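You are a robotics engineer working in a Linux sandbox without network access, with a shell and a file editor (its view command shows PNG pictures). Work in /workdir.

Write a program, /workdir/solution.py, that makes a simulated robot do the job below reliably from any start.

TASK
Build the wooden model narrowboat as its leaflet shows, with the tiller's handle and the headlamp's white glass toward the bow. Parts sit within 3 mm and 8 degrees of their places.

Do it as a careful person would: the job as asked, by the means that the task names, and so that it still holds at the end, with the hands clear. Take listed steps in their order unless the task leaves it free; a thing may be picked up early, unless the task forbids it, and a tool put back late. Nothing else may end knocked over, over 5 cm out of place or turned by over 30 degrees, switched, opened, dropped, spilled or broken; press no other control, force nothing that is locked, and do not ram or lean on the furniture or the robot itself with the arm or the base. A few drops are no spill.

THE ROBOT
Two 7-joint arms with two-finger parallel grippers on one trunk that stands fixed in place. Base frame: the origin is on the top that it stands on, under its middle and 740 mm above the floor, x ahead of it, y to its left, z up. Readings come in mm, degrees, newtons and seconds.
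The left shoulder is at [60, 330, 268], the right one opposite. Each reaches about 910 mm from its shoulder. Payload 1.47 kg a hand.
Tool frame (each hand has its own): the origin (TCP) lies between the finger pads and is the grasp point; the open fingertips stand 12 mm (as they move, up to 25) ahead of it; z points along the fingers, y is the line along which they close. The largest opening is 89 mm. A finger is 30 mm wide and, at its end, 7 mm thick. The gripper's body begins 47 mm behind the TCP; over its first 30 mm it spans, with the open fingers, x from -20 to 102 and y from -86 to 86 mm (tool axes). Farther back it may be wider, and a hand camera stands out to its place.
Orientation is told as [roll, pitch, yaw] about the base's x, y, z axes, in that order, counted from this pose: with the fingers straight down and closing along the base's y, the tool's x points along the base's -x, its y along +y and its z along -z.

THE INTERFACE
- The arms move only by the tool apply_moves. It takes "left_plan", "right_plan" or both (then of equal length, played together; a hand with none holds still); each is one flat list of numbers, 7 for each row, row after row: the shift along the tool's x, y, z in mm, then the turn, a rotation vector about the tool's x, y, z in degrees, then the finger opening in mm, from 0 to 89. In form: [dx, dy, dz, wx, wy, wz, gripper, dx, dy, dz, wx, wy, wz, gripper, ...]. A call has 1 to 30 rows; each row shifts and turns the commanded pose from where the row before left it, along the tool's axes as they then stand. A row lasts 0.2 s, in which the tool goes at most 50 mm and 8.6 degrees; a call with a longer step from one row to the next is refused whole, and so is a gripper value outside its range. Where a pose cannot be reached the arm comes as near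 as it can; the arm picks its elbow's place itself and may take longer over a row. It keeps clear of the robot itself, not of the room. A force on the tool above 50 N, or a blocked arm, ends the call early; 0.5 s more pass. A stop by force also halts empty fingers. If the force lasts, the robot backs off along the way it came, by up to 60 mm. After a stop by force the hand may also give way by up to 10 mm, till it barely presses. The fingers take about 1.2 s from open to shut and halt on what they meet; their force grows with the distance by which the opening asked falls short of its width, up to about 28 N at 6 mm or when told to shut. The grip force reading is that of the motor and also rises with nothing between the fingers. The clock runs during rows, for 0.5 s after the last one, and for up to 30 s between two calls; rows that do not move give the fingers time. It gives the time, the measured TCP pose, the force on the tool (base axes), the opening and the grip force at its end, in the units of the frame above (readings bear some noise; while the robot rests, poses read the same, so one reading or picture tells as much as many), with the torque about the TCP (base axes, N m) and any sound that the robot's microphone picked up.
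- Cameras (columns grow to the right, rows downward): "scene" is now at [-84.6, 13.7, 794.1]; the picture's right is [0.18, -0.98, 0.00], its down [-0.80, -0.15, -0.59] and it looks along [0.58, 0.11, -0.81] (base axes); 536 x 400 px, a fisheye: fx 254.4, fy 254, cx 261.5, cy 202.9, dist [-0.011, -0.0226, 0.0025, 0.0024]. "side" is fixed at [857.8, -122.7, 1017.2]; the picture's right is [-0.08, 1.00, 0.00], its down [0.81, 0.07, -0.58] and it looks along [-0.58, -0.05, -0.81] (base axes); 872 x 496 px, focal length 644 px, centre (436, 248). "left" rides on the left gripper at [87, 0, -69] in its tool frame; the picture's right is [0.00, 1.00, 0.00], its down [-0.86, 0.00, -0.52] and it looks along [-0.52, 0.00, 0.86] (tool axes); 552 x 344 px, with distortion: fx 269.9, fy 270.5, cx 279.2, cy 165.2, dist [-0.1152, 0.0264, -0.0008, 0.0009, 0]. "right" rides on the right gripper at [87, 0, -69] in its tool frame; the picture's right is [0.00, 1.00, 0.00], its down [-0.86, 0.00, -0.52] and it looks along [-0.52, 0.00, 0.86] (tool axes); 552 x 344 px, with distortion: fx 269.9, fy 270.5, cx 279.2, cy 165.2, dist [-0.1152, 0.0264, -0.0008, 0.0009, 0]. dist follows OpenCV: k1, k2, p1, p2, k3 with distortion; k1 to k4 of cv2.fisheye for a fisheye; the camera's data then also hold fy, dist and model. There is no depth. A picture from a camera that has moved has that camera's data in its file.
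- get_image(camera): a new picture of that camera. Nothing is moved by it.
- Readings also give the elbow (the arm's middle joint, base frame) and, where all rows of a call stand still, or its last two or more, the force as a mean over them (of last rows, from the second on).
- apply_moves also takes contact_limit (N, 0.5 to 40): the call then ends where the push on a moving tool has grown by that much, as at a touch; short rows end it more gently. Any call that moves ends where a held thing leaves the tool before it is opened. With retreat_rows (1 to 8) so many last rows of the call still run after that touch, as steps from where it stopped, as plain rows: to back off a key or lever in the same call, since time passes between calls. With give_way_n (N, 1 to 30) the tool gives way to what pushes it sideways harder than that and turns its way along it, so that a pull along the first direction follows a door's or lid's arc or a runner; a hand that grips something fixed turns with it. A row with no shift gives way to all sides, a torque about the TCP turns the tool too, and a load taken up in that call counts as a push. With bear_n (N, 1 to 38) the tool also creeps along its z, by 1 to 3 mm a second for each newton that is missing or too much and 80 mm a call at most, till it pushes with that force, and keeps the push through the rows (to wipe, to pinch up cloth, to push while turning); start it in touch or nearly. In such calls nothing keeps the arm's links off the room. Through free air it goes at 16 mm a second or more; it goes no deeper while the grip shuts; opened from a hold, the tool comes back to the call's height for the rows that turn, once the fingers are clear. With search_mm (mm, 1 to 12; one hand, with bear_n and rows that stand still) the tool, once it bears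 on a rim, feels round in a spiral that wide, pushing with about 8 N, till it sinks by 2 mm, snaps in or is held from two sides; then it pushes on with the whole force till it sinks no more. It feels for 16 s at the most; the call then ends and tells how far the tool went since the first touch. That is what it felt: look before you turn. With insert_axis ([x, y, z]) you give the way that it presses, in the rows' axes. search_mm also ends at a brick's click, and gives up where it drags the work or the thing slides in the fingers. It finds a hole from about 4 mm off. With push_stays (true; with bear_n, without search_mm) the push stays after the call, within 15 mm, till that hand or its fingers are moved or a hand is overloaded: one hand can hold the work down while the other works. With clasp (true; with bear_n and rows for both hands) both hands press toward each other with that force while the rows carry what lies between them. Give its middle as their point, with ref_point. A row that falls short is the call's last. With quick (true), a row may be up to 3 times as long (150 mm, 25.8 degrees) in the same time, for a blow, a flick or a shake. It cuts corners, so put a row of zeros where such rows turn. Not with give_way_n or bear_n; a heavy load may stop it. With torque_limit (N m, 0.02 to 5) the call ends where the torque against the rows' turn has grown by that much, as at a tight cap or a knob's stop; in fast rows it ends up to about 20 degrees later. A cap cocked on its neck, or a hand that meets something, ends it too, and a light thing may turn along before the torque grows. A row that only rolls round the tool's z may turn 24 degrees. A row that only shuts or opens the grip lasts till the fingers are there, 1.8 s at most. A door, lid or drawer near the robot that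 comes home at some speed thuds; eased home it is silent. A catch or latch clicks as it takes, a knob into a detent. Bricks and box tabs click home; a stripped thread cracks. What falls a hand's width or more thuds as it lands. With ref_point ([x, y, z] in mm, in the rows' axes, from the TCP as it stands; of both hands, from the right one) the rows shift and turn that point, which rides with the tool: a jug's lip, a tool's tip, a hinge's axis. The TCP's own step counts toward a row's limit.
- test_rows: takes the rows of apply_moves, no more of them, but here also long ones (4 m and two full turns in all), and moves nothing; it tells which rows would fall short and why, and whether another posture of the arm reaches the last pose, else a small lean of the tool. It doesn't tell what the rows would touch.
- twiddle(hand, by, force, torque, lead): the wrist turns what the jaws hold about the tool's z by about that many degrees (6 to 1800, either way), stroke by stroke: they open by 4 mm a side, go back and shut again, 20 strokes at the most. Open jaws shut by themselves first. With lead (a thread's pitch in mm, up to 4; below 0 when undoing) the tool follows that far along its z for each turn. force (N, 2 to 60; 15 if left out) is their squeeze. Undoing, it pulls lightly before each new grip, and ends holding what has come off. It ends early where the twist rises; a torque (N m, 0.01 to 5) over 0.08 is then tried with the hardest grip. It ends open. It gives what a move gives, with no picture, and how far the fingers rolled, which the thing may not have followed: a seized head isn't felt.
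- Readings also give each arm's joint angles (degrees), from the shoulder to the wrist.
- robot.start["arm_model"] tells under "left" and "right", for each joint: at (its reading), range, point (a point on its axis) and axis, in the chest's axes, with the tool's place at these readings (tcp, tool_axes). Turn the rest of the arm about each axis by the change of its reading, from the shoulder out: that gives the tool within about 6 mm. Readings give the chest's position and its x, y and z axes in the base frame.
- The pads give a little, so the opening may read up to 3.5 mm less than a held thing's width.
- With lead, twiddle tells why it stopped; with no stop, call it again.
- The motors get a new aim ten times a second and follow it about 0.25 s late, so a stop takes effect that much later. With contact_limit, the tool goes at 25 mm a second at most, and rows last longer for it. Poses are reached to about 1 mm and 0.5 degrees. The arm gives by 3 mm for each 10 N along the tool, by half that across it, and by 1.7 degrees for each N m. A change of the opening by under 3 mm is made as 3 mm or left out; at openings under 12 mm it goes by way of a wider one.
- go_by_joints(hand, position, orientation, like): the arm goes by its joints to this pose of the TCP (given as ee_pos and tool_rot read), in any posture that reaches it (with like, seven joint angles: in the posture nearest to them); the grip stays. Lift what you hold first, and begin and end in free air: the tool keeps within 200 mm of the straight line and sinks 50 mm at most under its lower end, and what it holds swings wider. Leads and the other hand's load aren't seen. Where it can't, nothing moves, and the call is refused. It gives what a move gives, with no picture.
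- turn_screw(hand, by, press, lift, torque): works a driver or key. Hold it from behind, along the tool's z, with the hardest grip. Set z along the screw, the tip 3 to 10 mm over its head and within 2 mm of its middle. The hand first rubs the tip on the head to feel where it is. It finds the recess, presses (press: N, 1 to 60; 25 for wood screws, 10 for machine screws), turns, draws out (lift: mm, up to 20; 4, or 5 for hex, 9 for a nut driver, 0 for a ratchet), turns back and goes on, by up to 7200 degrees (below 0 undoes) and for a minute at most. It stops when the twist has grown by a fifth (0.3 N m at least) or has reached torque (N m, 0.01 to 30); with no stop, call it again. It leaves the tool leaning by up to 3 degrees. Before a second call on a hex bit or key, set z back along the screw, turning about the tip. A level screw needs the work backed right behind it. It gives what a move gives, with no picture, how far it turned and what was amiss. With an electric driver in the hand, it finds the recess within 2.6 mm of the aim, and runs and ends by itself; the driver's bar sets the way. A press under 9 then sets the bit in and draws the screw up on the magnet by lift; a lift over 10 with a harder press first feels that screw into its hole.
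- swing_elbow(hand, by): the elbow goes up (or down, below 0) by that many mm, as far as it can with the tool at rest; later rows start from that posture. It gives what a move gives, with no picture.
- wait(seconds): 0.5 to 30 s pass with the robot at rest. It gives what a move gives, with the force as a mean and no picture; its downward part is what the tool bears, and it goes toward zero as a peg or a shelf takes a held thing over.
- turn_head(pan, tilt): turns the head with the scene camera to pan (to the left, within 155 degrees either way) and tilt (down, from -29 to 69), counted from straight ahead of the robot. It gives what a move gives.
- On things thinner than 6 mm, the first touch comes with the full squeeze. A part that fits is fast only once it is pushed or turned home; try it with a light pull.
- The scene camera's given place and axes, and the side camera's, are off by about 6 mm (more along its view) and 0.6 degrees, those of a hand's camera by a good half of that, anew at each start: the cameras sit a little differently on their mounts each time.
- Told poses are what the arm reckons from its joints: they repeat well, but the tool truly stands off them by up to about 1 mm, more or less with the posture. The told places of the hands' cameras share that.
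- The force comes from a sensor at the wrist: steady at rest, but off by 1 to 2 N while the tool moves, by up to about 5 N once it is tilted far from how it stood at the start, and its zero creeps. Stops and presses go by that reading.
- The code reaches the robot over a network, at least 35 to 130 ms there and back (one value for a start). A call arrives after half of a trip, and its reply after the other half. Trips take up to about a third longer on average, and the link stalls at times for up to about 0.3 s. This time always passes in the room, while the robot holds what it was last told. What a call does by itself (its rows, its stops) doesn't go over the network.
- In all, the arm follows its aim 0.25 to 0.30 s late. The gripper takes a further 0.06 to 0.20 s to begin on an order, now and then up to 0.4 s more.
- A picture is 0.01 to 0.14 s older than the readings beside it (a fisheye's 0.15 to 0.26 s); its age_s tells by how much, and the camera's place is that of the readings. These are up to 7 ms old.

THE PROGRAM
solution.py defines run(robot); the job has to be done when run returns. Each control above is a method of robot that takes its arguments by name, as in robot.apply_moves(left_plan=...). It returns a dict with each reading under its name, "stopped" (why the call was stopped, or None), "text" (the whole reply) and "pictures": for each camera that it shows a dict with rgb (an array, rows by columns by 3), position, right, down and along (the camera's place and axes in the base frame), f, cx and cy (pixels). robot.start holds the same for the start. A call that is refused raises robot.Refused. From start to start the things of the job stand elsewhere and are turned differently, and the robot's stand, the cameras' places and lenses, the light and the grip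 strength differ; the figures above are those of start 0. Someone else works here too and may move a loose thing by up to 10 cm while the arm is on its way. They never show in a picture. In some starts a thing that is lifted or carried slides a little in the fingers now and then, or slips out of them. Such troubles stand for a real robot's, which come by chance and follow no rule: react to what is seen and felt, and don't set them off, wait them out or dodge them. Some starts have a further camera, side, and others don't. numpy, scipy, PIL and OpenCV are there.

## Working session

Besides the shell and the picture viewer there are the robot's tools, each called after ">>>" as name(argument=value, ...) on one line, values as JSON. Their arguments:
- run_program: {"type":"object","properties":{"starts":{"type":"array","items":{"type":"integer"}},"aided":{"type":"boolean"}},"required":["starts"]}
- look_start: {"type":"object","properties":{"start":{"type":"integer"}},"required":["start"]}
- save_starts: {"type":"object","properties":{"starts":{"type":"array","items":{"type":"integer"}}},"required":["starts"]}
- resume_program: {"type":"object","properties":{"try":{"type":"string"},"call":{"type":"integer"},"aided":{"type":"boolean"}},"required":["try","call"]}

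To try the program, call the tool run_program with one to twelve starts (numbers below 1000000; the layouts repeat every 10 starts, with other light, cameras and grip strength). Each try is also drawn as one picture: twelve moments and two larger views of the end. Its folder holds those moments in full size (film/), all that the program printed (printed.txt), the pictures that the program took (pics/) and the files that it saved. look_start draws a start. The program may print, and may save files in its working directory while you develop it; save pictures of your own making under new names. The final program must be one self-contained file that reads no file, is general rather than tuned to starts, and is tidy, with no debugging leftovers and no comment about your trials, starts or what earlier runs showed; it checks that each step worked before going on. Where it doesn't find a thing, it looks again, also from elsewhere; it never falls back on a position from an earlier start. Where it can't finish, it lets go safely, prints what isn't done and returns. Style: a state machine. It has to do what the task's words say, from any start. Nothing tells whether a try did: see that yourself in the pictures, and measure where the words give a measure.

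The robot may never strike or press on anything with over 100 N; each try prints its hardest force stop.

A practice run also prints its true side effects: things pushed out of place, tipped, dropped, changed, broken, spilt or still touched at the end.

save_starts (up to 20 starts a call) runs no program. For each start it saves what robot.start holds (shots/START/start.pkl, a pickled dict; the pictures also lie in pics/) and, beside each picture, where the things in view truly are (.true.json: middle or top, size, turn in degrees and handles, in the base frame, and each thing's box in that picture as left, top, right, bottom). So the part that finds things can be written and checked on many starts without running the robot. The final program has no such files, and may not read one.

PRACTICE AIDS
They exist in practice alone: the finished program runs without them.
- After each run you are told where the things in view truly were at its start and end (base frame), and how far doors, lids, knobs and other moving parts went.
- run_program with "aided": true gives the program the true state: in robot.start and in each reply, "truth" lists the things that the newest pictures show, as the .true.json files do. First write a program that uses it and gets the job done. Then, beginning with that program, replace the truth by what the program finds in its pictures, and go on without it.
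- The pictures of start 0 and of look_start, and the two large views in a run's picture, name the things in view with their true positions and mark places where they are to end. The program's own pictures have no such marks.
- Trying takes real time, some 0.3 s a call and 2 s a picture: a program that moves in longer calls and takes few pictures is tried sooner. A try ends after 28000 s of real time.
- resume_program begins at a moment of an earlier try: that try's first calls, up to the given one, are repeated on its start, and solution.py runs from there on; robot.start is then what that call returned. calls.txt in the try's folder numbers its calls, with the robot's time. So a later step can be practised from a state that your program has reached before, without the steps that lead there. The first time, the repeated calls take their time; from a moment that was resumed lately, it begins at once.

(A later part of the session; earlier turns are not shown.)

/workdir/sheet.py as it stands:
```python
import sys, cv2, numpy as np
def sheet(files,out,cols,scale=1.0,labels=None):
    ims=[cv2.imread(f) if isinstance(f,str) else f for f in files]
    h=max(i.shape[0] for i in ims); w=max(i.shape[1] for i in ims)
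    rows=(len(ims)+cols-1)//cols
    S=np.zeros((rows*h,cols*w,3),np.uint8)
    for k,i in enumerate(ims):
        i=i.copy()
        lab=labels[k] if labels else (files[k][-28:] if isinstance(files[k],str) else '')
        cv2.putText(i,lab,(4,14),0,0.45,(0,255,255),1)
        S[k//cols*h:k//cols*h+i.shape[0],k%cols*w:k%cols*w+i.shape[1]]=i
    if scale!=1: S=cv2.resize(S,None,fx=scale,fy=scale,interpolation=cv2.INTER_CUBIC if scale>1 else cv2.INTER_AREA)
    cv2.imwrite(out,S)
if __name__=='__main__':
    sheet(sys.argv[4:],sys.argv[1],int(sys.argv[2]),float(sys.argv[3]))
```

```bash
cd /workdir && cat src/f_bench.py src/g_grasp.py; cat dev/hook.py dev/env3.py dev/lg.sh dev/ov.py
```

```text
# ---------------------------------------------------------------- the bench

SMALL_PARTS = tuple(kind for kind in PARTS if kind.small)
# Places to look at from high up, on a hand's own side: x, y, the bearings to try, and the elevation.
SURVEY = ((410, 130, (0, -30), 70), (430, 400, (0, 30, -30), 73),
          (120, 480, (180, 150, -150, 120, -120), 65), (130, 130, (180, 150, -150), 70))
SECOND_SURVEY = ((470, 250, (40, 70, 10), 65), (500, 0, (-20, 0), 60), (300, 560, (90, 60, 120), 70),
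                 (40, 460, (-150, 180, -120), 60), (60, 170, (150, 180, 120), 55), (270, 0, (-90, -60, -120), 80))
# Views of the hull that tell how a camera sits: place along the hull, distance, bearing, elevation.
CALIBRATION = ((-130, 190, 0, 80), (-130, 170, -90, 50), (130, 190, 0, 45), (130, 170, 90, 60), (0, 260, 180, 65))


class Bench:
    """The arms, what is known to be on the table, and the looking that keeps this knowledge fresh."""

    def __init__(self, robot):
        self.robot, readings = robot, dict(robot.start)
        self.arms = [Arm(robot, hand, readings) for hand in HANDS]
        self.cameras = {arm: Camera(robot.start["pictures"][arm.hand], arm.pose) for arm in self.arms}
        for arm, mate in zip(self.arms, self.arms[::-1]):
            arm.mate = mate
        self.active = self.arms[0]
        self.fixtures = {}
        self.loose, self.built, self.holders = [], [], []
        self.seated = set()  # the steps that are done
        self.elsewhere = []  # the kinds of parts that are in a hand, or no longer sought

    # -- what is where

    @property
    def hull(self):
        return self.fixtures[HULL]

    def things(self, without=None):
        return [thing for thing in [*self.fixtures.values(), *self.built, *self.loose] if thing is not without]

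    def missing(self):
        known = [thing.kind for thing in self.things()] + self.elsewhere
        return [kind for kind in PARTS if known.count(kind) < kind.count]

    def seat(self, step):
        _, x, z = STEPS[step]
        return self.hull.pose @ frame((x, 0, z))

    def place_boat(self, pose):
        self.fixtures[HULL] = Thing(HULL, pose)
        self.built = [Thing(STEPS[step][0], self.seat(step)) for step in sorted(self.seated)]

    def background(self):
        """Solids that stand for the leaflet and for the other people's things behind it."""
        if LEAFLET not in self.fixtures:
            return [box((385, 900), (-420, 420), (0, 275), GREY), box((600, 1200), (-450, 450), (0, 600), GREY)]
        foot, wide = self.fixtures[LEAFLET].pose, (-214, 214)
        return moved([Solid(slab((-4, 200), wide, 0), slab((148, 200), wide, 268), GREY),
                      box((200, 700), (-330, 330), (0, 600), GREY), box((195, 700), (-900, 900), (0, 50), GREY)], foot)

    def obstacles(self, without=None):
        """Coarse solids for planning the arms' ways; while parts are missing, they may lie anywhere."""
        solids = [thing.bounds for thing in self.things(without) if thing.kind is not LEAFLET]
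        return solids + self.holders + self.background() + [box((-80, 900), (-700, 700), (0, 30), GREY)] * bool(
            self.missing())

    def surroundings(self, without=None):
        """Fine solids for planning where the fingers go."""
        return solids_of(self.things(without)) + self.holders + self.background() + TRUNK

    # -- taking turns

    @contextlib.contextmanager
    def planning(self):
        """Within this, each arm plans as if its mate were out of the way."""
        for arm in self.arms:
            arm.taken_as_parked = True
        try:
            yield
        finally:
            for arm in self.arms:
                arm.taken_as_parked = False

    def park(self, arm):
        if gap_between(arm.pose, arm.park_pose)[0] > 10:
            solids = self.obstacles()
            if not (arm.travel(arm.park_pose, PARK_JOINTS, solids) or arm.go(arm.park_pose, solids)):
                raise Trouble(f"the {arm.hand} arm found no way to its resting place")

    def use(self, arm):
        self.park(arm.mate)
        self.active = arm

    # -- looking

    def snap(self, arm):
        arm.rest()
        picture = self.robot.get_image(camera=arm.hand)["pictures"][arm.hand]
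        return View(picture, self.cameras[arm], arm.opening)

    def standpoints(self, arm, target, distance, bearings, elevation):
        """The ways in which an arm can look at a place: cost, bearing, pose and posture of each."""
        solids, found = self.obstacles(), []
        screens = TRUNK + (self.background() if LEAFLET in self.fixtures else [])
        with self.planning():
            for bearing in bearings:
                pose = camera_pose(np.array(target, float), distance, bearing, elevation)
                eye = carry(pose, CAMERA_PLACE)
                if cast(screens, eye, unit(target - eye)[None])[0][0] < distance - 25:
                    continue
                postures = arm.postures([pose], solids)
                if postures and arm.room(postures[0][1], solids)[0] > 14:
                    found.append((postures[0][0], bearing, pose, postures[0][1]))
        return sorted(found, key=lambda standpoint: standpoint[0])

    def look(self, arm, target, distance, bearings, elevation):
        """A list with one view of a place from the best of some bearings, or an empty one."""
        self.use(arm)
        for _, _, pose, posture in self.standpoints(arm, target, distance, bearings, elevation):
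            if arm.travel(pose, posture, self.obstacles()):
                return [self.snap(arm)]
        return []

    def circle(self, target, distance, count, first=0):
        """Yields views of a place from well different sides, with the arm that gets round it best."""
        def spread(standpoint, taken):
            apart = min((abs((standpoint[1] - other[1] + 180) % 360 - 180) for other in taken), default=110)
            return min(apart, 110) - 0.4 * standpoint[0]

        tours = []
        for arm in self.arms:
            standpoints = []
            for elevation in (56, 72, 42):
                if len(standpoints) < 2 * count:
                    standpoints += self.standpoints(arm, target, distance, range(first, first + 360, 30), elevation)
            taken, worth = [], 25.0 * (arm is self.active)
            while standpoints and len(taken) < count + 2:
                best = max(range(len(standpoints)), key=lambda k: spread(standpoints[k], taken))
                worth += max(spread(standpoints[best], taken), 5) * (len(taken) < count)
                taken.append(standpoints.pop(best))
            tours.append((worth * bool(taken), arm, sorted(taken[:count], key=lambda s: s[3][6]) + taken[count:]))
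        for _, arm, tour in sorted(tours, key=lambda tour: -tour[0]):
            left = count
            for _, _, pose, posture in tour:
                self.use(arm)
                if left and arm.travel(pose, posture, self.obstacles()):
                    left -= 1
                    yield self.snap(arm)
            if left < count:
                return

    def survey(self, arm, places):
        return [view for x, y, bearings, elevation in places for view in self.look(
            arm, np.array([x, arm.side * y, 0]), 430, [arm.side * bearing for bearing in bearings], elevation)]

    def find_fixtures(self, kinds, views):
        for kind in kinds:
            thing = self.fixtures.get(kind) or find_fixture(kind, views, self.things())
            if thing:
                self.fixtures[kind] = thing

    def track_boat(self, views, level, screens=(), reaches=(7, 4.5, 3, 2, 1.5, 1.5)):
        """Fits the boat to some views, by the pieces that carry the seats on that level."""
        steps = [step for step in self.seated if not STEPS[step][0].small and (
            level < ROOF_TOP or STEPS[step][0] is ROOF)]
        guide = Shape(seated_solids(steps) + hull_solids() * (level < ROOF_TOP), 3, 10)
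        screens = [*screens, *solids_of(thing for thing in self.built if thing.kind.small)]
        pose = self.hull.pose
        fit = refine(guide, flat(*pose[:2, 3], yaw_of(pose)), views,
                     stiffness((2, 2, 0.7), (0.2, 0.2, 0.6)), screens, reaches, start=pose)
        LOG("boat", fit.support, fit.points, fit.pose)
        SHOW("boat", views[-1], [(guide, fit.pose)], screens)
        if fit.support > 0.45:
            self.place_boat(fit.pose)
        return fit.support > 0.45

    def find_boat(self, views):
        """Finds the boat anew, with what is built on it."""
        boat = Kind("boat", Shape(HULL.shape.solids + seated_solids(self.seated), 4, 3000), ())
        thing = find_fixture(boat, views, [thing for thing in self.fixtures.values() if thing.kind is not HULL])
        if thing:
            self.place_boat(thing.pose)
        return bool(thing)

    def calibrate(self, arm):
        """Finds how a hand's camera sits on its mount, from several views of the hull. Returns the views."""
        views = [view for x, distance, bearing, elevation in CALIBRATION for view in self.look(
            arm, carry(self.hull.pose, (x, 0, DECK)), distance, arm.side * bearing + np.array([0, 25, -25]), elevation)]
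        if len(views) < 3:
            raise Trouble(f"the {arm.hand} camera got too few views of the hull")
        self.cameras[arm].offset = np.eye(4)
        level = flat(*self.hull.pose[:2, 3], yaw_of(self.hull.pose))
        fit = refine(HULL.shape, level, views, stiffness((8, 8, 0.3), (0.1, 0.1, 2)),
                     reaches=(14, 11, 9, 7, 5, 3, 2, 1.5, 1.5), calibrate=True)
        if fit.support < 0.5:
            raise Trouble(f"the {arm.hand} camera's views of the hull do not agree")
        self.place_boat(fit.pose)
        return views

    def inspect(self, spot, first=0):
        """Looks closely at a place and notes the missing small part that lies there, if one does."""
        kinds, views = [kind for kind in self.missing() if kind.small], []
        for view in self.circle(spot, 175, 3, first):
            views.append(view)
            remainder = Remainder(view, self.things())
            if len(views) == 1 and all(remainder.denies(kind, spot) for kind in kinds):
                return []
        found = discover(kinds, views, self.things(), spot)[:1] if views else []
        self.loose += [thing for thing in found if thing.merit > 0.4]
        return found

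    def take_stock(self, views, visits=14):
        """Notes the missing parts that some views from afar show, going close to each small one."""
        self.loose += discover([kind for kind in self.missing() if not kind.small], views, self.things())
        visited = []
        while len(visited) < visits:
            remainders = [Remainder(view, self.things()) for view in views]
            spots = [(fit - (kind is CHIMNEY) - (spot[0] > 570), spot) for kind in self.missing() if kind.small
                     for fit, _, _, spot in sightings(kind, remainders)
                     if all(np.linalg.norm(spot - other) > 25 for other in visited)]
            if not spots:
                break
            here = self.active.pose[:3, 3]
            visited.append(max(spots, key=lambda pair: pair[0] - np.linalg.norm(pair[1] - here) / 1500)[1])
            self.inspect(visited[-1])


# ---------------------------------------------------------------- planning how to move a part

PAD_SETBACK = 1.4  # the pads end this far behind the fingertips
STAND_OFF, LIFT, HOVER = 55.0, 45.0, 14.0
SLACK = 4.0  # room between each finger and a part that is let go


@dataclasses.dataclass(eq=False)
class Stop:
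    """One end of a plan: where the part is, and how the arm works there."""
    cost: float
    pose: np.ndarray
    opening: float
    way: np.ndarray  # the direction in which the open fingers get clear of the part
    posture: np.ndarray = None


@dataclasses.dataclass(eq=False)
class Plan:
    """How one arm takes a part and where it sets it down."""
    cost: float
    arm: Arm
    pinch: Pinch
    hold: np.ndarray  # the tool's pose in the part's frame
    take: Stop
    leave: Stop
    seated: bool  # whether it goes to its seat, or only to a handier place


def finger_place(pinch, axes, floors):
    """Where the tool, turned to `axes` in the part's frame, grips a pinch best; and how poor that grip is.

    `floors` lists the planes, as upward direction and level, that the fingertips have to stay above.
    """
    least, most = np.array(pinch.least, float), np.array(pinch.most, float)
    middle, sides = (least + most) / 2, most - least > 1
    patch = np.stack(np.meshgrid(*map(np.linspace, least, most, np.where(sides, 27 // sides.sum() ** 2 + 2, 1))), -1)
    patch = (patch.reshape(-1, 3) - middle) @ axes
    tips = np.mgrid[-16:16.1:1, 0:1, -12:22:0.5].reshape(3, -1).T
    behind = tips[:, None, 2] - PAD_SETBACK - patch[:, 2]
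    inside = np.minimum(PAD_HALF_WIDTH - abs(tips[:, None, 0] - patch[:, 0]), np.minimum(behind, PAD_LENGTH - behind))
    covered = np.clip(inside / 3, 0, 1).mean(1)
    span = covered ** (1 / sides.sum()) * np.linalg.norm(most - least)
    half = np.array([PAD_HALF_WIDTH, pinch.width / 2 + 7, 0])
    heights = np.array([(middle + tips @ axes.T) @ up - abs(up @ axes) @ half - level for up, level in floors])
    flaws = 160 / (span + 1e-6) + 10 * (1 - covered) + 0.4 * (np.clip(4.5 - heights, 0, None) ** 2).sum(0)
    flaws[(heights.min(0) < 1) | (span < 3)] = np.inf
    best = (flaws + 0.1 * abs(tips[:, 0]) + 0.05 * tips[:, 2]).argmin()
    return frame(middle + axes @ (tips[best] - Z * tip_reach(pinch.width)), axes), flaws[best]


def floor_under(kind, pose):
    return pose[2, :3], (kind.shape.corners @ pose[2, :3]).min()


def holds(pinches, floors):
    """Yields the ways to hold a part that goes from one floor to another: flaw, pinch and tool pose."""
    (up, _), (later_up, _) = floors
    for pinch in pinches:
        if max(abs(pinch.axis @ up), abs(pinch.axis @ later_up)) < 0.45:
            for side, lean in itertools.product((1, -1), range(-60, 61, 15)):
                ahead = carry(turn(pinch.axis * lean), unit(pinch.axis * (up @ pinch.axis) - up))
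                if ahead @ later_up < 0.03:
                    hold, flaw = finger_place(
                        pinch, np.c_[np.cross(side * pinch.axis, ahead), side * pinch.axis, ahead], floors)
                    if flaw < np.inf:
                        yield 5 * pinch.flaw + flaw, pinch, hold


def rough_pinches(kind, pose):
    """Pinches from all round, square to its faces or not: good enough to bring a part into the open."""
    shape, up = kind.shape, pose[2, :3]
    half = abs(up) * np.ptp(shape.corners @ up) / 2
    for heading in range(0, 180, 15):
        axis, across = (carry(turn(Z * heading), [X, Y]) @ pose[:3, :3])
        points = shape.skin - shape.centre
        reach = points[abs(points @ across) < PAD_HALF_WIDTH + 2] @ axis
        middle = shape.centre + axis * (reach.min() + reach.max()) / 2
        if np.ptp(reach) < WIDEST - 10:
            yield Pinch(axis, np.ptp(reach), middle - half, middle + half, 8, rough=True)


def unhandiness(tool):
    """A cost for how far a tool leans, and for how flat its camera looks at what it holds."""
    elevation = 90 - angle_between(tool[:3, :3] @ CAMERA_PLACE, Z)
    return (angle_between(tool[:3, 2], -Z) / 17) ** 2 + 0.6 * max(0, 37 - elevation)


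def crowding(tools, opening, solids, wanted=6.0):
    """A cost for how little room the hand has in some poses, floors aside; infinite where it would touch."""
    blades, body = hand_points(round(opening))
    points = np.array([carry(tool, np.vstack([blades, body])) for tool in tools])
    gaps = clearance(solids, points, 12) - np.repeat([0, 3], [len(blades), len(body)])
    if gaps.min() < 0.5:
        return np.inf
    tight = points[gaps < wanted]
    return 1.5 * max(0, wanted - clearance(solids, tight + 3.5 * Z, 12).min()) ** 1.5 if len(tight) else 0.0


def along(tool, way, distances):
    return [frame(way * distance) @ tool for distance in distances]


class Planner:
    """Finds the handiest way to bring a loose part to its seat, or else to where that is possible."""

    def __init__(self, bench, thing, seats, barred):
        self.bench, self.kind, self.seats, self.barred = bench, thing.kind, seats, barred
        self.pose = rested(thing.kind, thing.pose)
        self.solids, self.coarse = bench.surroundings(thing), bench.obstacles(thing)
        self.seatings = {}

    def taking(self, pose, hold, width):
        tool, solids = pose @ hold, self.solids + moved(self.kind.shape.solids, pose)
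        path = along(tool, -tool[:3, 2], (STAND_OFF, 36, 18, 0))
        for spare, penalty in ((7.5, 0), (4, 6)):
            opening = min(width + 2 * spare, WIDEST)
            cost = penalty + crowding(path, opening, solids, min(spare, 6))
            if cost < np.inf:
                cost += crowding(along(tool, Z, (0, 15, 30)), width, self.solids, 4)
                return Stop(cost, pose, opening, -tool[:3, 2]), [path[0], tool, raised(tool, LIFT)]
        return Stop(np.inf, pose, width, Z), []

    def leaving(self, pose, hold, width):
        tool, solids = pose @ hold, self.solids + moved(self.kind.shape.solids, pose)
        cost, opening = crowding(along(tool, Z, (0, 12, 25)), width, self.solids), width + 2 * SLACK
        for way in (unit(Z - tool[:3, 2]), -tool[:3, 2], Z) if cost < np.inf else ():
            path = along(tool, way, (0, 10, 22, 36, STAND_OFF))
            stop = Stop(cost + crowding(path, opening, solids, 3.5), pose, opening, way)
            if stop.cost < np.inf:
                return stop, [raised(tool, LIFT), tool, path[-1]]
        return Stop(np.inf, pose, width, Z), []

    def easiest(self, arm, poses, hold, width, judge):
        """The best Stop among some poses of the part, or None."""
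        stops, strains = [], arm.strains(np.array(poses) @ hold)
        for k in np.argsort(strains)[:14]:
            tool = poses[k] @ hold
            if len(stops) >= 3 or any(stop.cost < 0.25 * strains[k] + 4 for stop in stops):
                break
            if not any(who is arm and max(gap_between(tool, other)) < 8 for who, other in self.barred):
                stop, tools = judge(poses[k], hold, width)
                for cost, stop.posture in arm.postures(tools, self.coarse, stop.opening)[:1] if stop.cost < np.inf else ():
                    stop.cost += 0.25 * cost
                    stops.append(stop)
        return min(stops, key=lambda stop: stop.cost, default=None)

    def seating(self, arm, hold, width):
        key = arm.hand, hold.round(1).tobytes()
        if key not in self.seatings:
            self.seatings[key] = self.easiest(arm, self.seats, hold, width, self.leaving)
        return self.seatings[key]

    def best(self, pose, pinches, targets=None, patience=4):
        """The best plan from a pose to the seat, or to one of some targets that all rest on the same side; or None."""
        kind, goal = self.kind, (targets or self.seats)[0]
        upright = kind.folds == ROUND and abs(pose[2, 2]) > 0.9999 and pinches is kind.pinches
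        poses = [pose @ spin for spin in kind.turns] if upright else [pose]
        floors = floor_under(kind, pose), floor_under(kind, goal) if targets else (Z, 0.0)
        options = [(flaw + unhandiness(pose @ hold) + unhandiness(goal @ hold), pinch, hold)
                   for flaw, pinch, hold in holds(pinches, floors)]
        plans = []
        for least, pinch, hold in sorted(options, key=lambda option: option[0]):
            if len(plans) >= patience or any(plan.cost < least + 10 for plan in plans):
                break
            for arm in self.bench.arms:
                take = self.easiest(arm, poses, hold, pinch.width, self.taking)
                leave = take and (self.easiest(arm, targets, hold, pinch.width, self.leaving) if targets
                                  else self.seating(arm, hold, pinch.width))
                if leave:
                    cost = least + take.cost + leave.cost + 2 * (arm is not self.bench.active)
                    plans.append(Plan(cost, arm, pinch, hold, take, leave, not targets))
        return min(plans, key=lambda plan: plan.cost, default=None)

    def clearings(self):
        """Open places on the table, the roomiest and handiest first."""
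        spots = np.mgrid[120:481:15, -360:361:15, 8:9].reshape(3, -1).T.astype(float)
        room = np.minimum(clearance(self.coarse + TRUNK, spots, 150, -np.inf),
                          clearance(self.bench.background(), spots + 70 * Z, 150, -np.inf))
        columns = np.min([np.linalg.norm(spots - arm.column[0], axis=1) for arm in self.bench.arms], axis=0)
        worth = np.minimum(room, 110) + 0.4 * np.minimum(columns, 290) - 0.03 * np.linalg.norm(spots - self.pose[:3, 3], axis=1)
        worth[room < self.kind.shape.radius + 14] = -np.inf
        for _ in range(3):
            if worth.max() > -np.inf:
                spot = spots[worth.argmax()]
                yield spot * [1, 1, 0]
                worth[np.linalg.norm(spots - spot, axis=1) < 120] = -np.inf

    def detour(self):
        """A plan that brings the part to a place and a side from which it can be seated, or None."""
        kind = self.kind
        sides = [Thing(kind, rest).pose for rest in kind.rests]
        same = min(sides, key=lambda side: min(angle_between(carry(spin, side[2, :3]), self.pose[2, :3]) for spin in kind.turns))
        if min(angle_between(carry(spin, same[2, :3]), self.pose[2, :3]) for spin in kind.turns) < 1:
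            sides = [kind.grounded(self.pose)] + [side for side in sides if side is not same]
        for pinches, side in [(kind.pinches, sides[0]), (list(rough_pinches(kind, self.pose)), sides[0]),
                              *[(kind.pinches, side) for side in sides[1:]]]:
            side = frame(-carry(side, kind.shape.centre) * [1, 1, 0]) @ side
            for spot in self.clearings():
                targets = [flat(*spot[:2], heading) @ side for heading in range(0, 360, 30)]
                if not self.best(self.pose, pinches, targets, 1):
                    continue
                sequels = [(self.best(target, kind.pinches, patience=1), target) for target in targets]
                sequels = sorted(((plan.cost, target) for plan, target in sequels if plan), key=lambda pair: pair[0])
                plan = sequels and self.best(self.pose, pinches, [target for cost, target in sequels if cost < sequels[0][0] + 15])
                if plan:
                    return plan
        return None

    def plan(self):
        with self.bench.planning():
            return self.best(self.pose, self.kind.pinches) or self.detour()

import pickle,time,traceback,os,types
_T0=time.time(); _N=[0,0]; _J=[None]
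def _f(x):
    if isinstance(x,np.ndarray) and x.shape==(4,4): return f"<{' '.join(f'{v:.2f}' for v in x[:3,3])} | {' '.join(f'{v:.2f}' for v in rotvec_of(x))}>"
    if isinstance(x,np.ndarray): return '['+' '.join(f'{v:.2f}' for v in x.ravel())+']'
    if isinstance(x,(float,np.floating)): return f'{x:.2f}'
    if isinstance(x,(list,tuple)): return '('+' '.join(map(_f,x))+')'
    if isinstance(x,Thing): return f'{x.kind.name}@{_f(x.centre.round(1))}t{angle_between(x.pose[:3,2],Z):.0f}m{x.merit:.2f}'
    if isinstance(x,Kind): return x.name
    return str(x)
def LOG(*a):
    with open('log.txt','a') as f: print(f'{time.time()-_T0:5.0f} c{_N[0]}',*map(_f,a),file=f)
def SHOW(tag,v,items,screens=()):
    s=3; im=cv2.resize(np.clip(v.colours,0,255).astype('u1')[:,:,::-1],None,fx=s,fy=s,interpolation=cv2.INTER_CUBIC)
    for k,(sh,T) in enumerate(items):
        scr=list(screens)+[q for s2,T2 in items[:k] for q in moved(s2.solids,T2)]
        for u in outline(v,sh,T,scr,2)[1]: cv2.circle(im,tuple((((u+.5)*s-.5)*8).astype(int)),7,((0,255,0),(255,0,255),(255,255,0))[k%3],-1,cv2.LINE_AA,3)
    _N[1]+=1; cv2.imwrite(f'o{_N[1]:03d}_{tag}.jpg',im[::-1,::-1]); LOG('  shown',f'o{_N[1]:03d}')
class _Spy:
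    def __init__(s,r): s.r=r; s.start=r.start; s.Refused=r.Refused
    def __getattr__(s,n):
        f=getattr(s.r,n)
        def g(**k):
            _N[0]+=1
            try: r=f(**k)
            except s.Refused as e: LOG('  REFUSED',n,str(e)[:300]); raise
            if r.get('stopped'): LOG('  stopped',n,r['stopped'])
            if 'search_mm' in k or 'bear_n' in k or 'heard' in r['text'] or 'sound' in r['text'].lower(): LOG('  text',' / '.join(l for l in r['text'].splitlines() if not l.startswith(('left_','right_','chest','head','time')))[:600])
            return r
        return g
_KINDS={k.name:k for k in PARTS+FIXTURES}
class _P(pickle.Pickler):
    def persistent_id(s,o):
        if isinstance(o,_Spy): return ('robot',)
        if isinstance(o,Kind): return ('kind',o.name)
        if isinstance(o,State): return ('state',o.name)
        if isinstance(o,type) and o.__module__==Kind.__module__: return ('class',o.__name__)
def _load(path,robot):
    class U(pickle.Unpickler):
        def persistent_load(s,p): return robot if p[0]=='robot' else _KINDS[p[1]] if p[0]=='kind' else State[p[1]] if p[0]=='state' else globals()[p[1]]
    return U(open(path,'rb')).load()
RESUME=None
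def _mark(job,state):
    LOG('==',state.name, job.kind.name if job.step is not None else '', 't=%.0f'%job.bench.active.readings['time'])
    if state.name in ('CHOOSE','ALIGN','INSERT'):
        v=job.views; job.views=[]; r=job.bench.active.readings; r.pop('pictures',None)
        _P(open(f'ck{_N[0]}.pkl','wb')).dump((job,state,_N[0])); job.views=v
_step0=Job.advance
def _step(self,state):
    _mark(self,state)
    if STOP(self,state): return State.DONE
    try: return _step0(self,state)
    except Exception: LOG(traceback.format_exc()); print(traceback.format_exc()[-700:]); return State.DONE
Job.advance=_step
def STOP(job,state): return False
def run(robot):
    robot=_Spy(robot)
    if RESUME:
        job,state,_N[0]=_load(RESUME,robot); job.run(state)
    else: Job(robot).run()
exec(open('/workdir/dev/env.py').read())
import json,types,re
from PIL import Image
class Rb:
    Refused=Exception
def ck(run,n=None):
    d=glob.glob(f'/workdir/runs/{run}*')[0]
    if n is None: n=min(int(re.findall(r'ck(\d+)',f)[0]) for f in glob.glob(d+'/ck*.pkl'))
    K={k.name:k for k in PARTS+FIXTURES}
    class U(pickle.Unpickler):
        def persistent_load(s,p): return Rb() if p[0]=='robot' else K[p[1]] if p[0]=='kind' else State[p[1]] if p[0]=='state' else globals()[p[1]]
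    return U(open(f'{d}/ck{n}.pkl','rb')).load()[0]
def LOG(*a): pass
SHOW=LOG
def picnames(run):
    return sorted((f[:-4] for f in glob.glob(f'/workdir/runs/{run}*/pics/*.png') if re.search(r'_(left|right).png',f) and '/000_' not in f and os.path.exists(f[:-4]+'.json')),key=lambda n:int(os.path.basename(n).split("_")[0]))
def load(name,job,opening=89):
    p=json.load(open(name+'.json')); p['rgb']=np.array(Image.open(name+'.png').convert('RGB'))
    arm=job.bench.arms[name.endswith('right')]
    return View(p,job.bench.cameras[arm],opening)
#!/bin/bash
# lg.sh RUN [pattern to drop]
cut -c1-${W:-200} /workdir/runs/$1*/log.txt | grep -v -E "shown|== (CHOOSE|APPROACH|GRASP|CARRY|ALIGN|INSERT|RELEASE|CHECK)|stopped apply_moves stopped in row .*(changed by as much|it sank)${2:+|$2}" | sed 's/right joints allow[^/]*\///;s/left joints allow[^/]*\///;s/^ *//'
"""ov.py RUN n n n ... -> v/a.png ; CROP=x0,y0,x1,y1 (in 3x px) W=cols"""
import sys,glob,cv2,os,numpy as np
d=glob.glob(f'/workdir/runs/{sys.argv[1]}*')[0]; ims=[]
x0,y0,x1,y1=map(int,os.environ.get('CROP','0,0,1656,1032').split(',')); cols=int(os.environ.get('W',2))
for n in sys.argv[2:]:
    f=glob.glob(f'{d}/o{int(n):03d}_*')[0]; im=cv2.imread(f)[y0:y1,x0:x1]; s=min(1,1500/cols/im.shape[1])
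    im=cv2.resize(im,None,fx=s,fy=s,interpolation=cv2.INTER_AREA); cv2.putText(im,os.path.basename(f)[1:-4],(4,16),0,.55,(0,255,255),2); ims.append(im)
ims+=[0*ims[0]]*(-len(ims)%cols)
cv2.imwrite('/workdir/v/a.png',np.vstack([np.hstack(ims[k:k+cols]) for k in range(0,len(ims),cols)]))
```

```bash
cd /workdir && cat dev/env.py dev/col2.py; W=170 dev/lg.sh 016_start31 'settle|sight|held|shut' | awk '/water can/{f=1} f' | head -60
```

```text
import sys,pickle,time,glob; sys.path[:0]=['/workdir','/workdir/dev']
import os; os.environ['OPENBLAS_NUM_THREADS']='1'
for f in sorted(glob.glob('/workdir/src/*.py')): exec(compile(open(f).read(),f,'exec'))
from sheet import sheet
np.set_printoptions(suppress=True,linewidth=170,precision=2)
def survey(st):
    S=pickle.load(open(glob.glob(f'/workdir/runs/00[78]_start{st}/survey.pkl')[0],'rb')); start=pickle.load(open(f'/workdir/shots/{st}/start.pkl','rb'))
    C={h:Camera(start['pictures'][h],tool_pose(start[h+'_ee_pos'],start[h+'_tool_rot'])) for h in HANDS}; truth=[]
    for s in S:
        s['view']=View(s['pic'],C[s['hand']],89)
        for t in s['truth']:
            if t not in truth: truth.append(t)
    return S,C,truth,start
def draw(v,items,scale=3,crop=True,screens=(),pad=10):
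    im=cv2.resize(np.clip(v.colours,0,255).astype('u1')[:,:,::-1],None,fx=scale,fy=scale,interpolation=cv2.INTER_CUBIC); U=[]
    for sh,T in items:
        uv=outline(v,sh,T,screens,2)[1]; U.append(uv)
        for u in uv: cv2.circle(im,tuple((((u+.5)*scale-.5)*8).astype(int)),6,(0,255,0),-1,cv2.LINE_AA,3)
    uv=np.vstack(U) if U else []
    if crop and len(uv):
        a=np.maximum((uv.min(0)-pad)*scale,0).astype(int); b=((uv.max(0)+pad)*scale).astype(int); im=im[a[1]:b[1],a[0]:b[0]]
    return np.ascontiguousarray(im[::-1,::-1])
exec(open('/workdir/dev/env3.py').read())
def stats(v):
    px=np.mgrid[0:v.size[0]:6,0:v.size[1]:6].reshape(2,-1).T; x,y,_=v.on_level(px,0).T
    r,g,b=c=v.colours[px[:,1],px[:,0]].T
    ok=(x>0)&(x<480)&(abs(y)<390)&(r>1.3*b)&(r>g)&(r>90)
    return np.median(c[:,ok],axis=1) if ok.sum()>300 else np.full(3,np.nan)
def line(tag,V):
    S=np.array([stats(v) for v in V]); S=S[~np.isnan(S[:,0])]
    return f"{tag} g {S[:,1].min():.0f}-{S[:,1].max():.0f} r/g {(S[:,0]/S[:,1]).min():.2f}-{(S[:,0]/S[:,1]).max():.2f} g/b {(S[:,1]/S[:,2]).min():.2f}-{(S[:,1]/S[:,2]).max():.2f}"
for st in range(10,20):
    S,C,_,_=survey(st); print(st,*[line(h[0],[s['view'] for s in S if s['hand']==h]) for h in HANDS],sep=' | ')
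for run in ('014','016_start31','016_start32'):
    J=ck(run); N=picnames(run)[:24]; print(run,*[line(h[0],[load(n,J) for n in N if n.endswith(h)]) for h in HANDS],sep=' | ')
238 c247 stock (blue cabin@[281.40 544.20 18.10]t0m0.94 green cabin@[228.10 378.00 21.20]t1m0.90 roof@[321.50 110.10 18.80]t1m0.81 water can@[321.70 -56.30 11.40]t91m0.
238 c247 == PLAN red cabin t=408
239 c247 plan red cabin@[378.00 423.20 20.10]t1m0.89 left 21.82 seated 56 15.00 15.10
256 c267 boat 0.87 374 <204.95 80.80 0.04 | 0.31 0.10 -89.92>
260 c271 boat 0.83 460 <204.98 80.55 0.13 | 0.14 0.18 -89.93>
264 c273 descended [0.73 0.37 -0.05] [-0.20 -1.00 0.60]
266 c277 boat 0.93 179 <204.79 80.70 0.38 | 0.08 0.07 -89.95>
266 c277 check 0.93 0.93 [-0.14 0.09 -0.59] (0.61 0.57)
266 c277 == PLAN blue cabin t=444
267 c277 plan blue cabin@[281.40 544.20 18.10]t0m0.94 left 18.03 seated 56 15.00 15.10
271 c284 == SEARCH blue cabin t=453
279 c290 stock (green cabin@[228.10 378.00 21.20]t1m0.90 roof@[321.50 110.10 18.80]t1m0.81 water can@[321.70 -56.30 11.40]t91m0.76 vent@[372.00 -215.40 12.70]t2m0.91 li
279 c290 == PLAN blue cabin t=463
280 c290 plan blue cabin@[215.50 535.20 16.50]t1m0.94 left 18.34 seated 56 15.00 15.10
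301 c309 boat 0.70 389 <204.90 80.77 0.51 | -0.19 0.27 -89.97>
305 c313 boat 0.71 480 <204.91 80.62 0.36 | 0.06 0.11 -89.99>
308 c315 descended [0.37 0.08 0.09] [0.00 0.00 0.90]
311 c319 boat 0.87 201 <205.05 80.85 0.26 | 0.12 -0.00 -89.97>
311 c319 check 0.92 0.92 [-1.36 0.05 0.60] (0.90 2.35)
311 c319 == PLAN green cabin t=507
312 c319 plan green cabin@[228.10 378.00 21.20]t1m0.90 left 33.48 seated 56 15.00 15.08
331 c342 boat 0.77 385 <204.90 80.90 0.73 | 0.30 0.17 -89.87>
335 c346 boat 0.74 405 <204.77 80.84 0.62 | -0.11 0.48 -89.92>
339 c349 descended [0.89 0.18 0.22] [-0.30 -0.40 2.20]
342 c353 boat 1.00 112 <204.84 81.16 0.44 | 0.09 0.13 -89.92>
342 c353 check 0.88 0.81 [0.12 0.05 -0.07] (0.33 0.56)
342 c353 == PLAN roof t=548
342 c353 plan roof@[321.50 110.10 18.80]t1m0.81 left 24.21 seated 58 0.00 0.14
364 c376 boat 0.86 334 <204.46 81.25 0.13 | 0.07 0.34 -89.83>
368 c380 boat 0.86 334 <204.47 81.25 0.14 | 0.08 0.33 -89.82>
372 c383 descended [0.22 -0.13 0.56] [-0.20 0.30 1.50]
374 c384 pushed [0.87 0.36 0.26] [-0.40 0.60 2.60]
377 c388 boat 0.89 37 <204.38 82.21 -0.02 | -0.08 -0.10 -89.85>
377 c388 check 0.93 0.91 [1.72 0.15 -0.06] (1.80 0.55)
377 c388 == PLAN chimney t=594
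378 c388 plan chimney@[97.30 -149.70 8.50]t89m0.66 left 66.51 seated 13.60 0.00 90.11
389 c401 TROUBLE there was no way to carry the chimney
389 c401 == RECOVER chimney t=613
390 c402 == SET_DOWN chimney t=615
395 c410 == PLAN chimney t=624
396 c410 plan chimney@[97.30 -150.10 7.80]t88m0.00 left 77.53 seated 13.60 15.00 74.89
410 c428 boat 1.00 25 <204.22 79.93 -0.03 | 0.00 0.01 -90.01>
413 c432 boat 0.98 42 <203.92 79.85 0.20 | 0.04 0.04 -90.07>
416 c435 descended [0.00 0.26 4.89] [-0.10 0.00 1.30]
419 c436 pushed [0.05 0.02 1.17] [-0.40 -0.60 2.60]
423 c440 boat 0.97 31 <204.68 80.60 0.28 | 0.10 0.05 -89.76>
423 c440 check 0.61 0.77 [0.67 -0.54 0.90] (1.44 1.11)
423 c440 == PLAN water can t=659
424 c440 plan water can@[321.70 -56.30 11.40]t91m0.76 left 104.85 seated 20.60 15.00 76.65
442 c462 boat 0.60 241 <201.19 80.79 0.03 | -0.09 0.23 -89.94>
445 c466 boat 0.37 488 <202.06 81.26 0.07 | -0.00 0.31 -91.03>
445 c466 TROUBLE the boat is not where it was
445 c466 == RECOVER water can t=694
451 c471 == SET_DOWN water can t=702
458 c479 check failed 0.23
458 c479 == SEARCH water can t=710
510 c539 stock (vent@[372.00 -215.40 12.70]t2m0.91 life ring@[329.80 -409.70 5.70]t1m0.75 vent@[57.90 -228.00 11.70]t3m0.75 bow board@[206.90 -377.90 32.10]t1m0.77 till
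510 c539 == PLAN water can t=802
511 c539 plan water can@[310.40 -57.20 11.10]t91m0.73 right 106.71 seated 20.60 15.00 76.23
530 c559 boat 0.67 276 <199.61 83.42 -0.17 | -0.64 0.86 -89.70>
```

```bash
cd /workdir && grep -n -B3 -A3 "boat is not where" runs/016_start31/log.txt | cut -c1-170 | head -40
```

```text
239-  445 c466   shown o055
240-  445 c466 boat 0.37 488 <202.06 81.26 0.07 | -0.00 0.31 -91.03>
241-  445 c466   shown o056
242:  445 c466 TROUBLE the boat is not where it was
243-  445 c466 == RECOVER water can t=694
244-  445 c466 == CARRY water can t=694
245-  451 c471 == SET_DOWN water can t=702
--
273-  533 c563   shown o063
274-  533 c563 boat 0.42 531 <201.80 83.40 -0.08 | -0.40 0.81 -90.43>
275-  533 c563   shown o064
276:  533 c563 TROUBLE the boat is not where it was
277-  533 c563 == RECOVER water can t=838
278-  533 c563 == CARRY water can t=838
279-  540 c568 == SET_DOWN water can t=848
--
306-  601 c637   shown o071
307-  601 c637 boat 0.33 488 <202.03 80.72 0.04 | 0.02 0.23 -91.11>
308-  601 c637   shown o072
309:  601 c637 TROUBLE the boat is not where it was
310-  601 c637 == RECOVER water can t=947
311-  601 c637 == CARRY water can t=947
312-  606 c642 == SET_DOWN water can t=955
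--
339-  669 c715   shown o079
340-  670 c715 boat 0.40 514 <203.04 81.09 -0.40 | 0.07 0.26 -90.43>
341-  670 c715   shown o080
342:  670 c715 TROUBLE the boat is not where it was
343-  670 c715 == RECOVER water can t=1060
344-  670 c715 == CARRY water can t=1060
345-  677 c720 == SET_DOWN water can t=1070
--
373-  750 c803   shown o087
374-  750 c803 boat 0.40 517 <201.54 81.85 0.29 | -0.46 0.81 -90.79>
375-  750 c803   shown o088
376:  750 c803 TROUBLE the boat is not where it was
377-  750 c803 == RECOVER water can t=1190
378-  750 c803 == CARRY water can t=1190
379-  757 c808 == SET_DOWN water can t=1198
--
```

```bash
cd /workdir && sed -n 225,241p runs/016_start31/log.txt | cut -c1-170; python dev/ov.py 016_start31 46 48 54 56
```

```text
  424 c440 == APPROACH water can t=659
  430 c447 == GRASP water can t=673
  431 c449 sight 0.72 0.90 241 <313.03 -55.62 9.86 | -128.94 -2.30 -123.71> (1.34 0.78)
  431 c449   shown o051
  433 c453 sight 0.57 0.80 483 <312.79 -55.71 11.48 | -129.28 -2.65 -122.85> (1.55 0.68)
  433 c453   shown o052
  434 c454 shut 20.40 20.60 [0.70 0.20 -0.20]
  435 c455 == CARRY water can t=681
  441 c460 == ALIGN water can t=689
  442 c462 held 0.13 [-0.08 0.04 -0.08] [-0.00 -1.58 0.17]
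  442 c462   shown o053
  442 c462 boat 0.60 241 <201.19 80.79 0.03 | -0.09 0.23 -89.94>
  442 c462   shown o054
  445 c466 held 0.01 [0.07 -0.52 0.09] [-0.07 0.86 -0.09]
  445 c466   shown o055
  445 c466 boat 0.37 488 <202.06 81.26 0.07 | -0.00 0.31 -91.03>
  445 c466   shown o056
```

View /workdir/v/a.png

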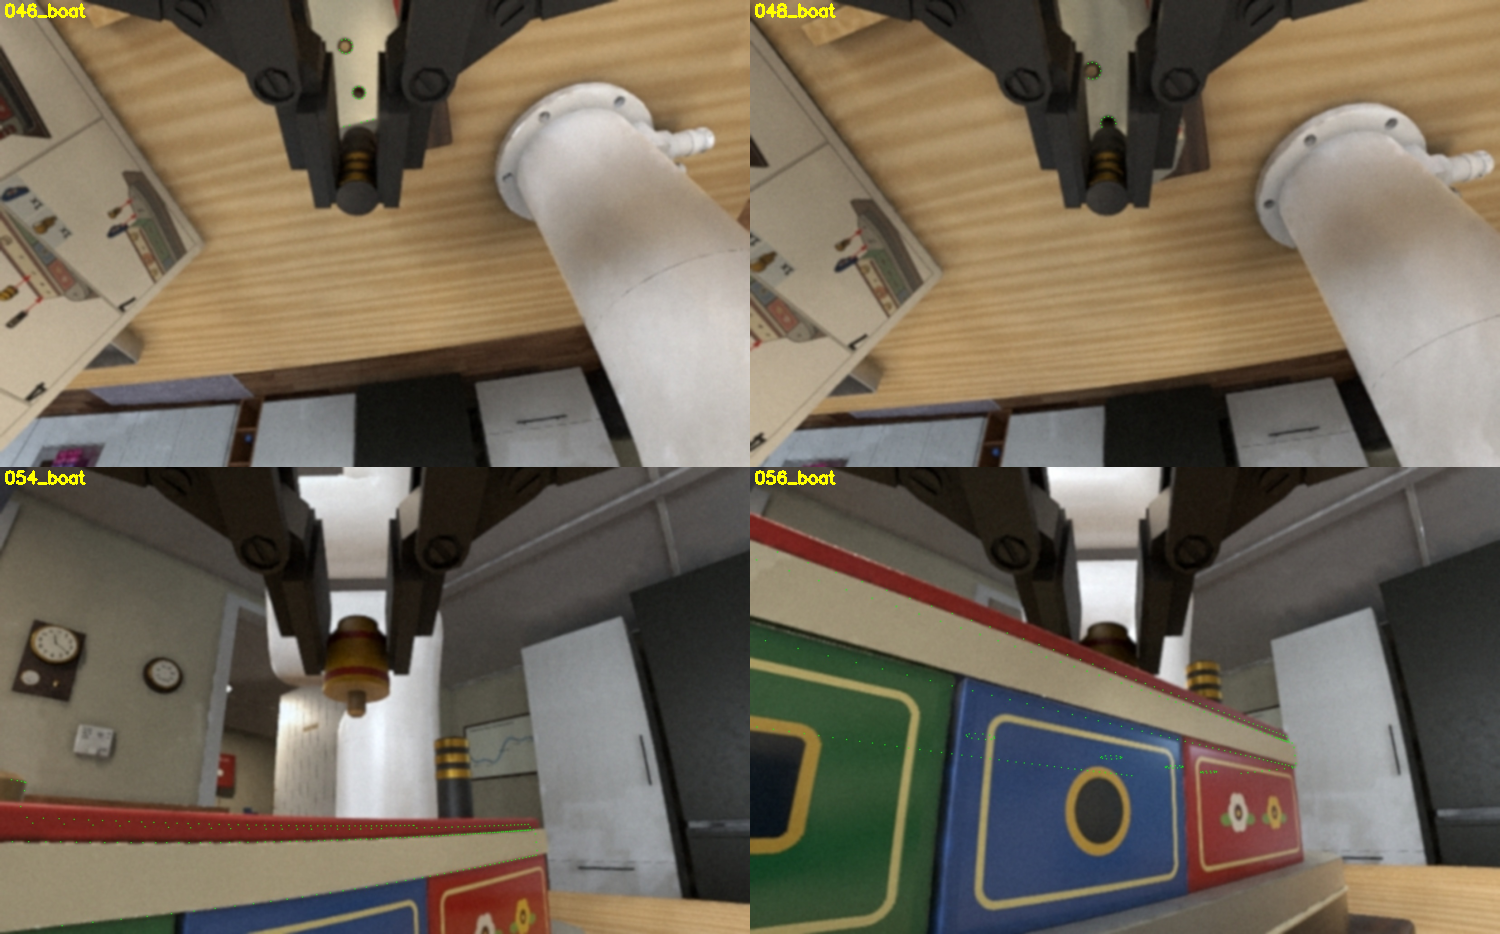

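```bash
cd /workdir && for r in 016_start31 016_start32; do echo $r; grep -E "REFUSED|TROUBLE|no plan| plan |stopped" runs/$r/log.txt | grep -v -E "changed by as much|it sank|boat is not" | cut -c1-210 | awk '{k=$3 $4 $5 $6 $7; if (c[k]++<3) print}' | head -60; done
```

```text
016_start31
  215 c218 plan red cabin@[406.80 455.60 21.50]t0m0.94 left 21.05 seated 56 15.00 15.10
  228 c236   stopped go_by_joints stopped (left hand): the held thing left the tool; the commanded pose is now the measured one
  228 c236 TROUBLE the left arm was stopped on its way: stopped (left hand): the held thing left the tool; the commanded pose is now the measured one
  229 c239 TROUBLE the red cabin is no longer in the fingers
  239 c247 plan red cabin@[378.00 423.20 20.10]t1m0.89 left 21.82 seated 56 15.00 15.10
  267 c277 plan blue cabin@[281.40 544.20 18.10]t0m0.94 left 18.03 seated 56 15.00 15.10
  280 c290 plan blue cabin@[215.50 535.20 16.50]t1m0.94 left 18.34 seated 56 15.00 15.10
  312 c319 plan green cabin@[228.10 378.00 21.20]t1m0.90 left 33.48 seated 56 15.00 15.08
  342 c353 plan roof@[321.50 110.10 18.80]t1m0.81 left 24.21 seated 58 0.00 0.14
  378 c388 plan chimney@[97.30 -149.70 8.50]t89m0.66 left 66.51 seated 13.60 0.00 90.11
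  389 c401 TROUBLE there was no way to carry the chimney
  396 c410 plan chimney@[97.30 -150.10 7.80]t88m0.00 left 77.53 seated 13.60 15.00 74.89
  424 c440 plan water can@[321.70 -56.30 11.40]t91m0.76 left 104.85 seated 20.60 15.00 76.65
  511 c539 plan water can@[310.40 -57.20 11.10]t91m0.73 right 106.71 seated 20.60 15.00 76.23
  580 c615 plan water can@[310.60 -57.70 9.80]t92m0.00 left 103.71 seated 20.60 15.00 76.47
  647 c693 plan water can@[311.00 -56.80 10.10]t93m0.00 right 107.66 seated 20.60 15.00 76.46
  731 c781 plan water can@[306.00 -56.30 11.00]t91m0.71 left 102.96 seated 20.60 15.00 76.49
  803 c859 plan water can@[305.40 -56.20 9.90]t95m0.00 right 107.70 seated 20.60 15.00 76.58
  873 c933 plan water can@[305.20 -56.10 9.60]t92m0.00 left 103.82 seated 20.60 15.00 76.53
  945 c1011 plan water can@[305.10 -55.80 9.60]t93m0.00 right 107.70 seated 20.60 15.00 76.51
 1018 c1085 plan life ring@[329.80 -409.70 5.70]t1m0.75 right 66.05 seated 33 0.00 0.42
 1054 c1119 plan vent@[372.00 -215.40 12.70]t2m0.91 right 36.52 seated 20 0.00 0.14
 1096 c1150 plan vent@[57.90 -228.00 11.70]t3m0.75 left 92.42 seated 20 60.00 60.01
 1122 c1178   REFUSED go_by_joints it found no way there; nothing moved
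 1122 c1178 TROUBLE there was no way to carry the vent
 1145 c1187 plan vent@[57.80 -228.60 11.30]t2m0.00 right 98.37 seated 20 60.00 60.01
 1201 c1229 plan tiller@[366.40 -280.30 7.10]t90m0.73 right 24.57 detour 12 0.00 0.00
 1226 c1253 plan tiller@[434.90 -299.90 7.70]t90m0.00 right 80.42 seated 12 60.00 30.09
 1258 c1285 plan tiller@[206.20 241.00 64.30]t1m0.00 right 9.27 seated 12 0.00 0.21
 1281 c1313 plan headlamp@[108.60 -39.50 19.30]t1m0.79 right 23.24 seated 15.80 0.00 0.03
 1283 c1314 plan headlamp@[108.60 -39.50 19.30]t1m0.79 right 29.13 seated 15.80 15.00 14.98
 1292 c1327 TROUBLE there was no way to carry the headlamp
 1300 c1336 plan headlamp@[108.30 -39.70 19.50]t2m0.00 left 35.24 seated 15.80 15.00 14.98
 1381 c1374 no plan bow board@[206.90 -377.90 32.10]t1m0.77
 1448 c1392 no plan bow board@[206.80 -378.20 32.60]t1m0.72
 1568 c1467 no plan bow board@[206.80 -379.30 32.50]t0m0.85
 1649 c1498 no plan bow board@[206.50 -378.30 32.50]t1m0.72
 1730 c1519 no plan bow board@[207.00 -378.40 32.20]t1m0.66
 1806 c1542 no plan bow board@[207.50 -378.10 32.50]t1m0.54
 1880 c1566 no plan bow board@[202.80 -378.40 32.60]t1m0.74
 1953 c1586 no plan bow board@[202.40 -378.60 32.10]t0m0.65
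016_start32
  170 c132   REFUSED go_by_joints it found no way there; nothing moved
  366 c273   REFUSED go_by_joints it found no way there; nothing moved
  379 c281 TROUBLE the left arm found no way to its resting place
  816 c599 TROUBLE the right arm found no way to its resting place
  899 c662 TROUBLE the left arm found no way to its resting place
  994 c741   REFUSED go_by_joints it found no way there; nothing moved
 1004 c746 TROUBLE the left arm found no way to its resting place
 1204 c861 no plan red cabin@[447.30 209.70 21.30]t1m0.70
 1244 c873 no plan red cabin@[447.20 208.90 20.20]t0m0.99
 1279 c876 no plan red cabin@[447.10 208.90 20.30]t0m0.99
 1310 c879 no plan red cabin@[447.20 208.90 20.30]t0m0.99
 1339 c882 no plan red cabin@[447.10 208.90 20.30]t0m0.99
 1375 c885 no plan red cabin@[447.20 208.90 20.30]t0m0.99
 1451 c894 plan blue cabin@[120.60 -11.20 20.50]t0m0.83 left 18.63 seated 56 0.00 0.04
 1480 c923 plan green cabin@[212.30 222.80 19.50]t1m0.87 right 23.07 seated 56 0.00 0.06
 1490 c934 plan green cabin@[212.30 222.80 19.50]t1m0.87 right 25.07 seated 56 15.00 15.06
 1595 c974 plan tiller@[265.50 -586.10 6.40]t89m0.70 right 85.55 detour 12 30.00 60.00
 1675 c975 plan tiller@[265.50 -586.10 6.40]t89m0.70 right 66.94 detour 12 15.00 75.00
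 1756 c976 no plan tiller@[265.50 -586.10 6.40]t89m0.70
 1859 c1000 plan tiller@[265.40 -586.70 6.40]t91m0.75 right 67.58 detour 12 15.00 75.00
 1877 c1011 TROUBLE there was no way to carry the tiller
 1951 c1020 no plan tiller@[265.00 -586.30 7.40]t89m0.00
 2046 c1035 plan tiller@[264.70 -587.20 6.30]t91m0.76 right 67.62 detour 12 15.00 75.00
 2063 c1046 TROUBLE there was no way to carry the tiller
 2136 c1055 no plan tiller@[264.40 -586.70 8.00]t88m0.00
 2251 c1070 plan tiller@[263.90 -588.60 6.40]t91m0.75 right 67.56 detour 12 15.00 75.00
 2269 c1081 TROUBLE there was no way to carry the tiller
 2277 c1090 plan headlamp@[124.20 -567.30 18.60]t0m0.81 right 34.72 seated 15.80 30.00 30.16
 2313 c1136 plan bow board@[255.00 -502.60 32.10]t1m0.72 right 50.43 seated 51.40 0.00 0.05
```

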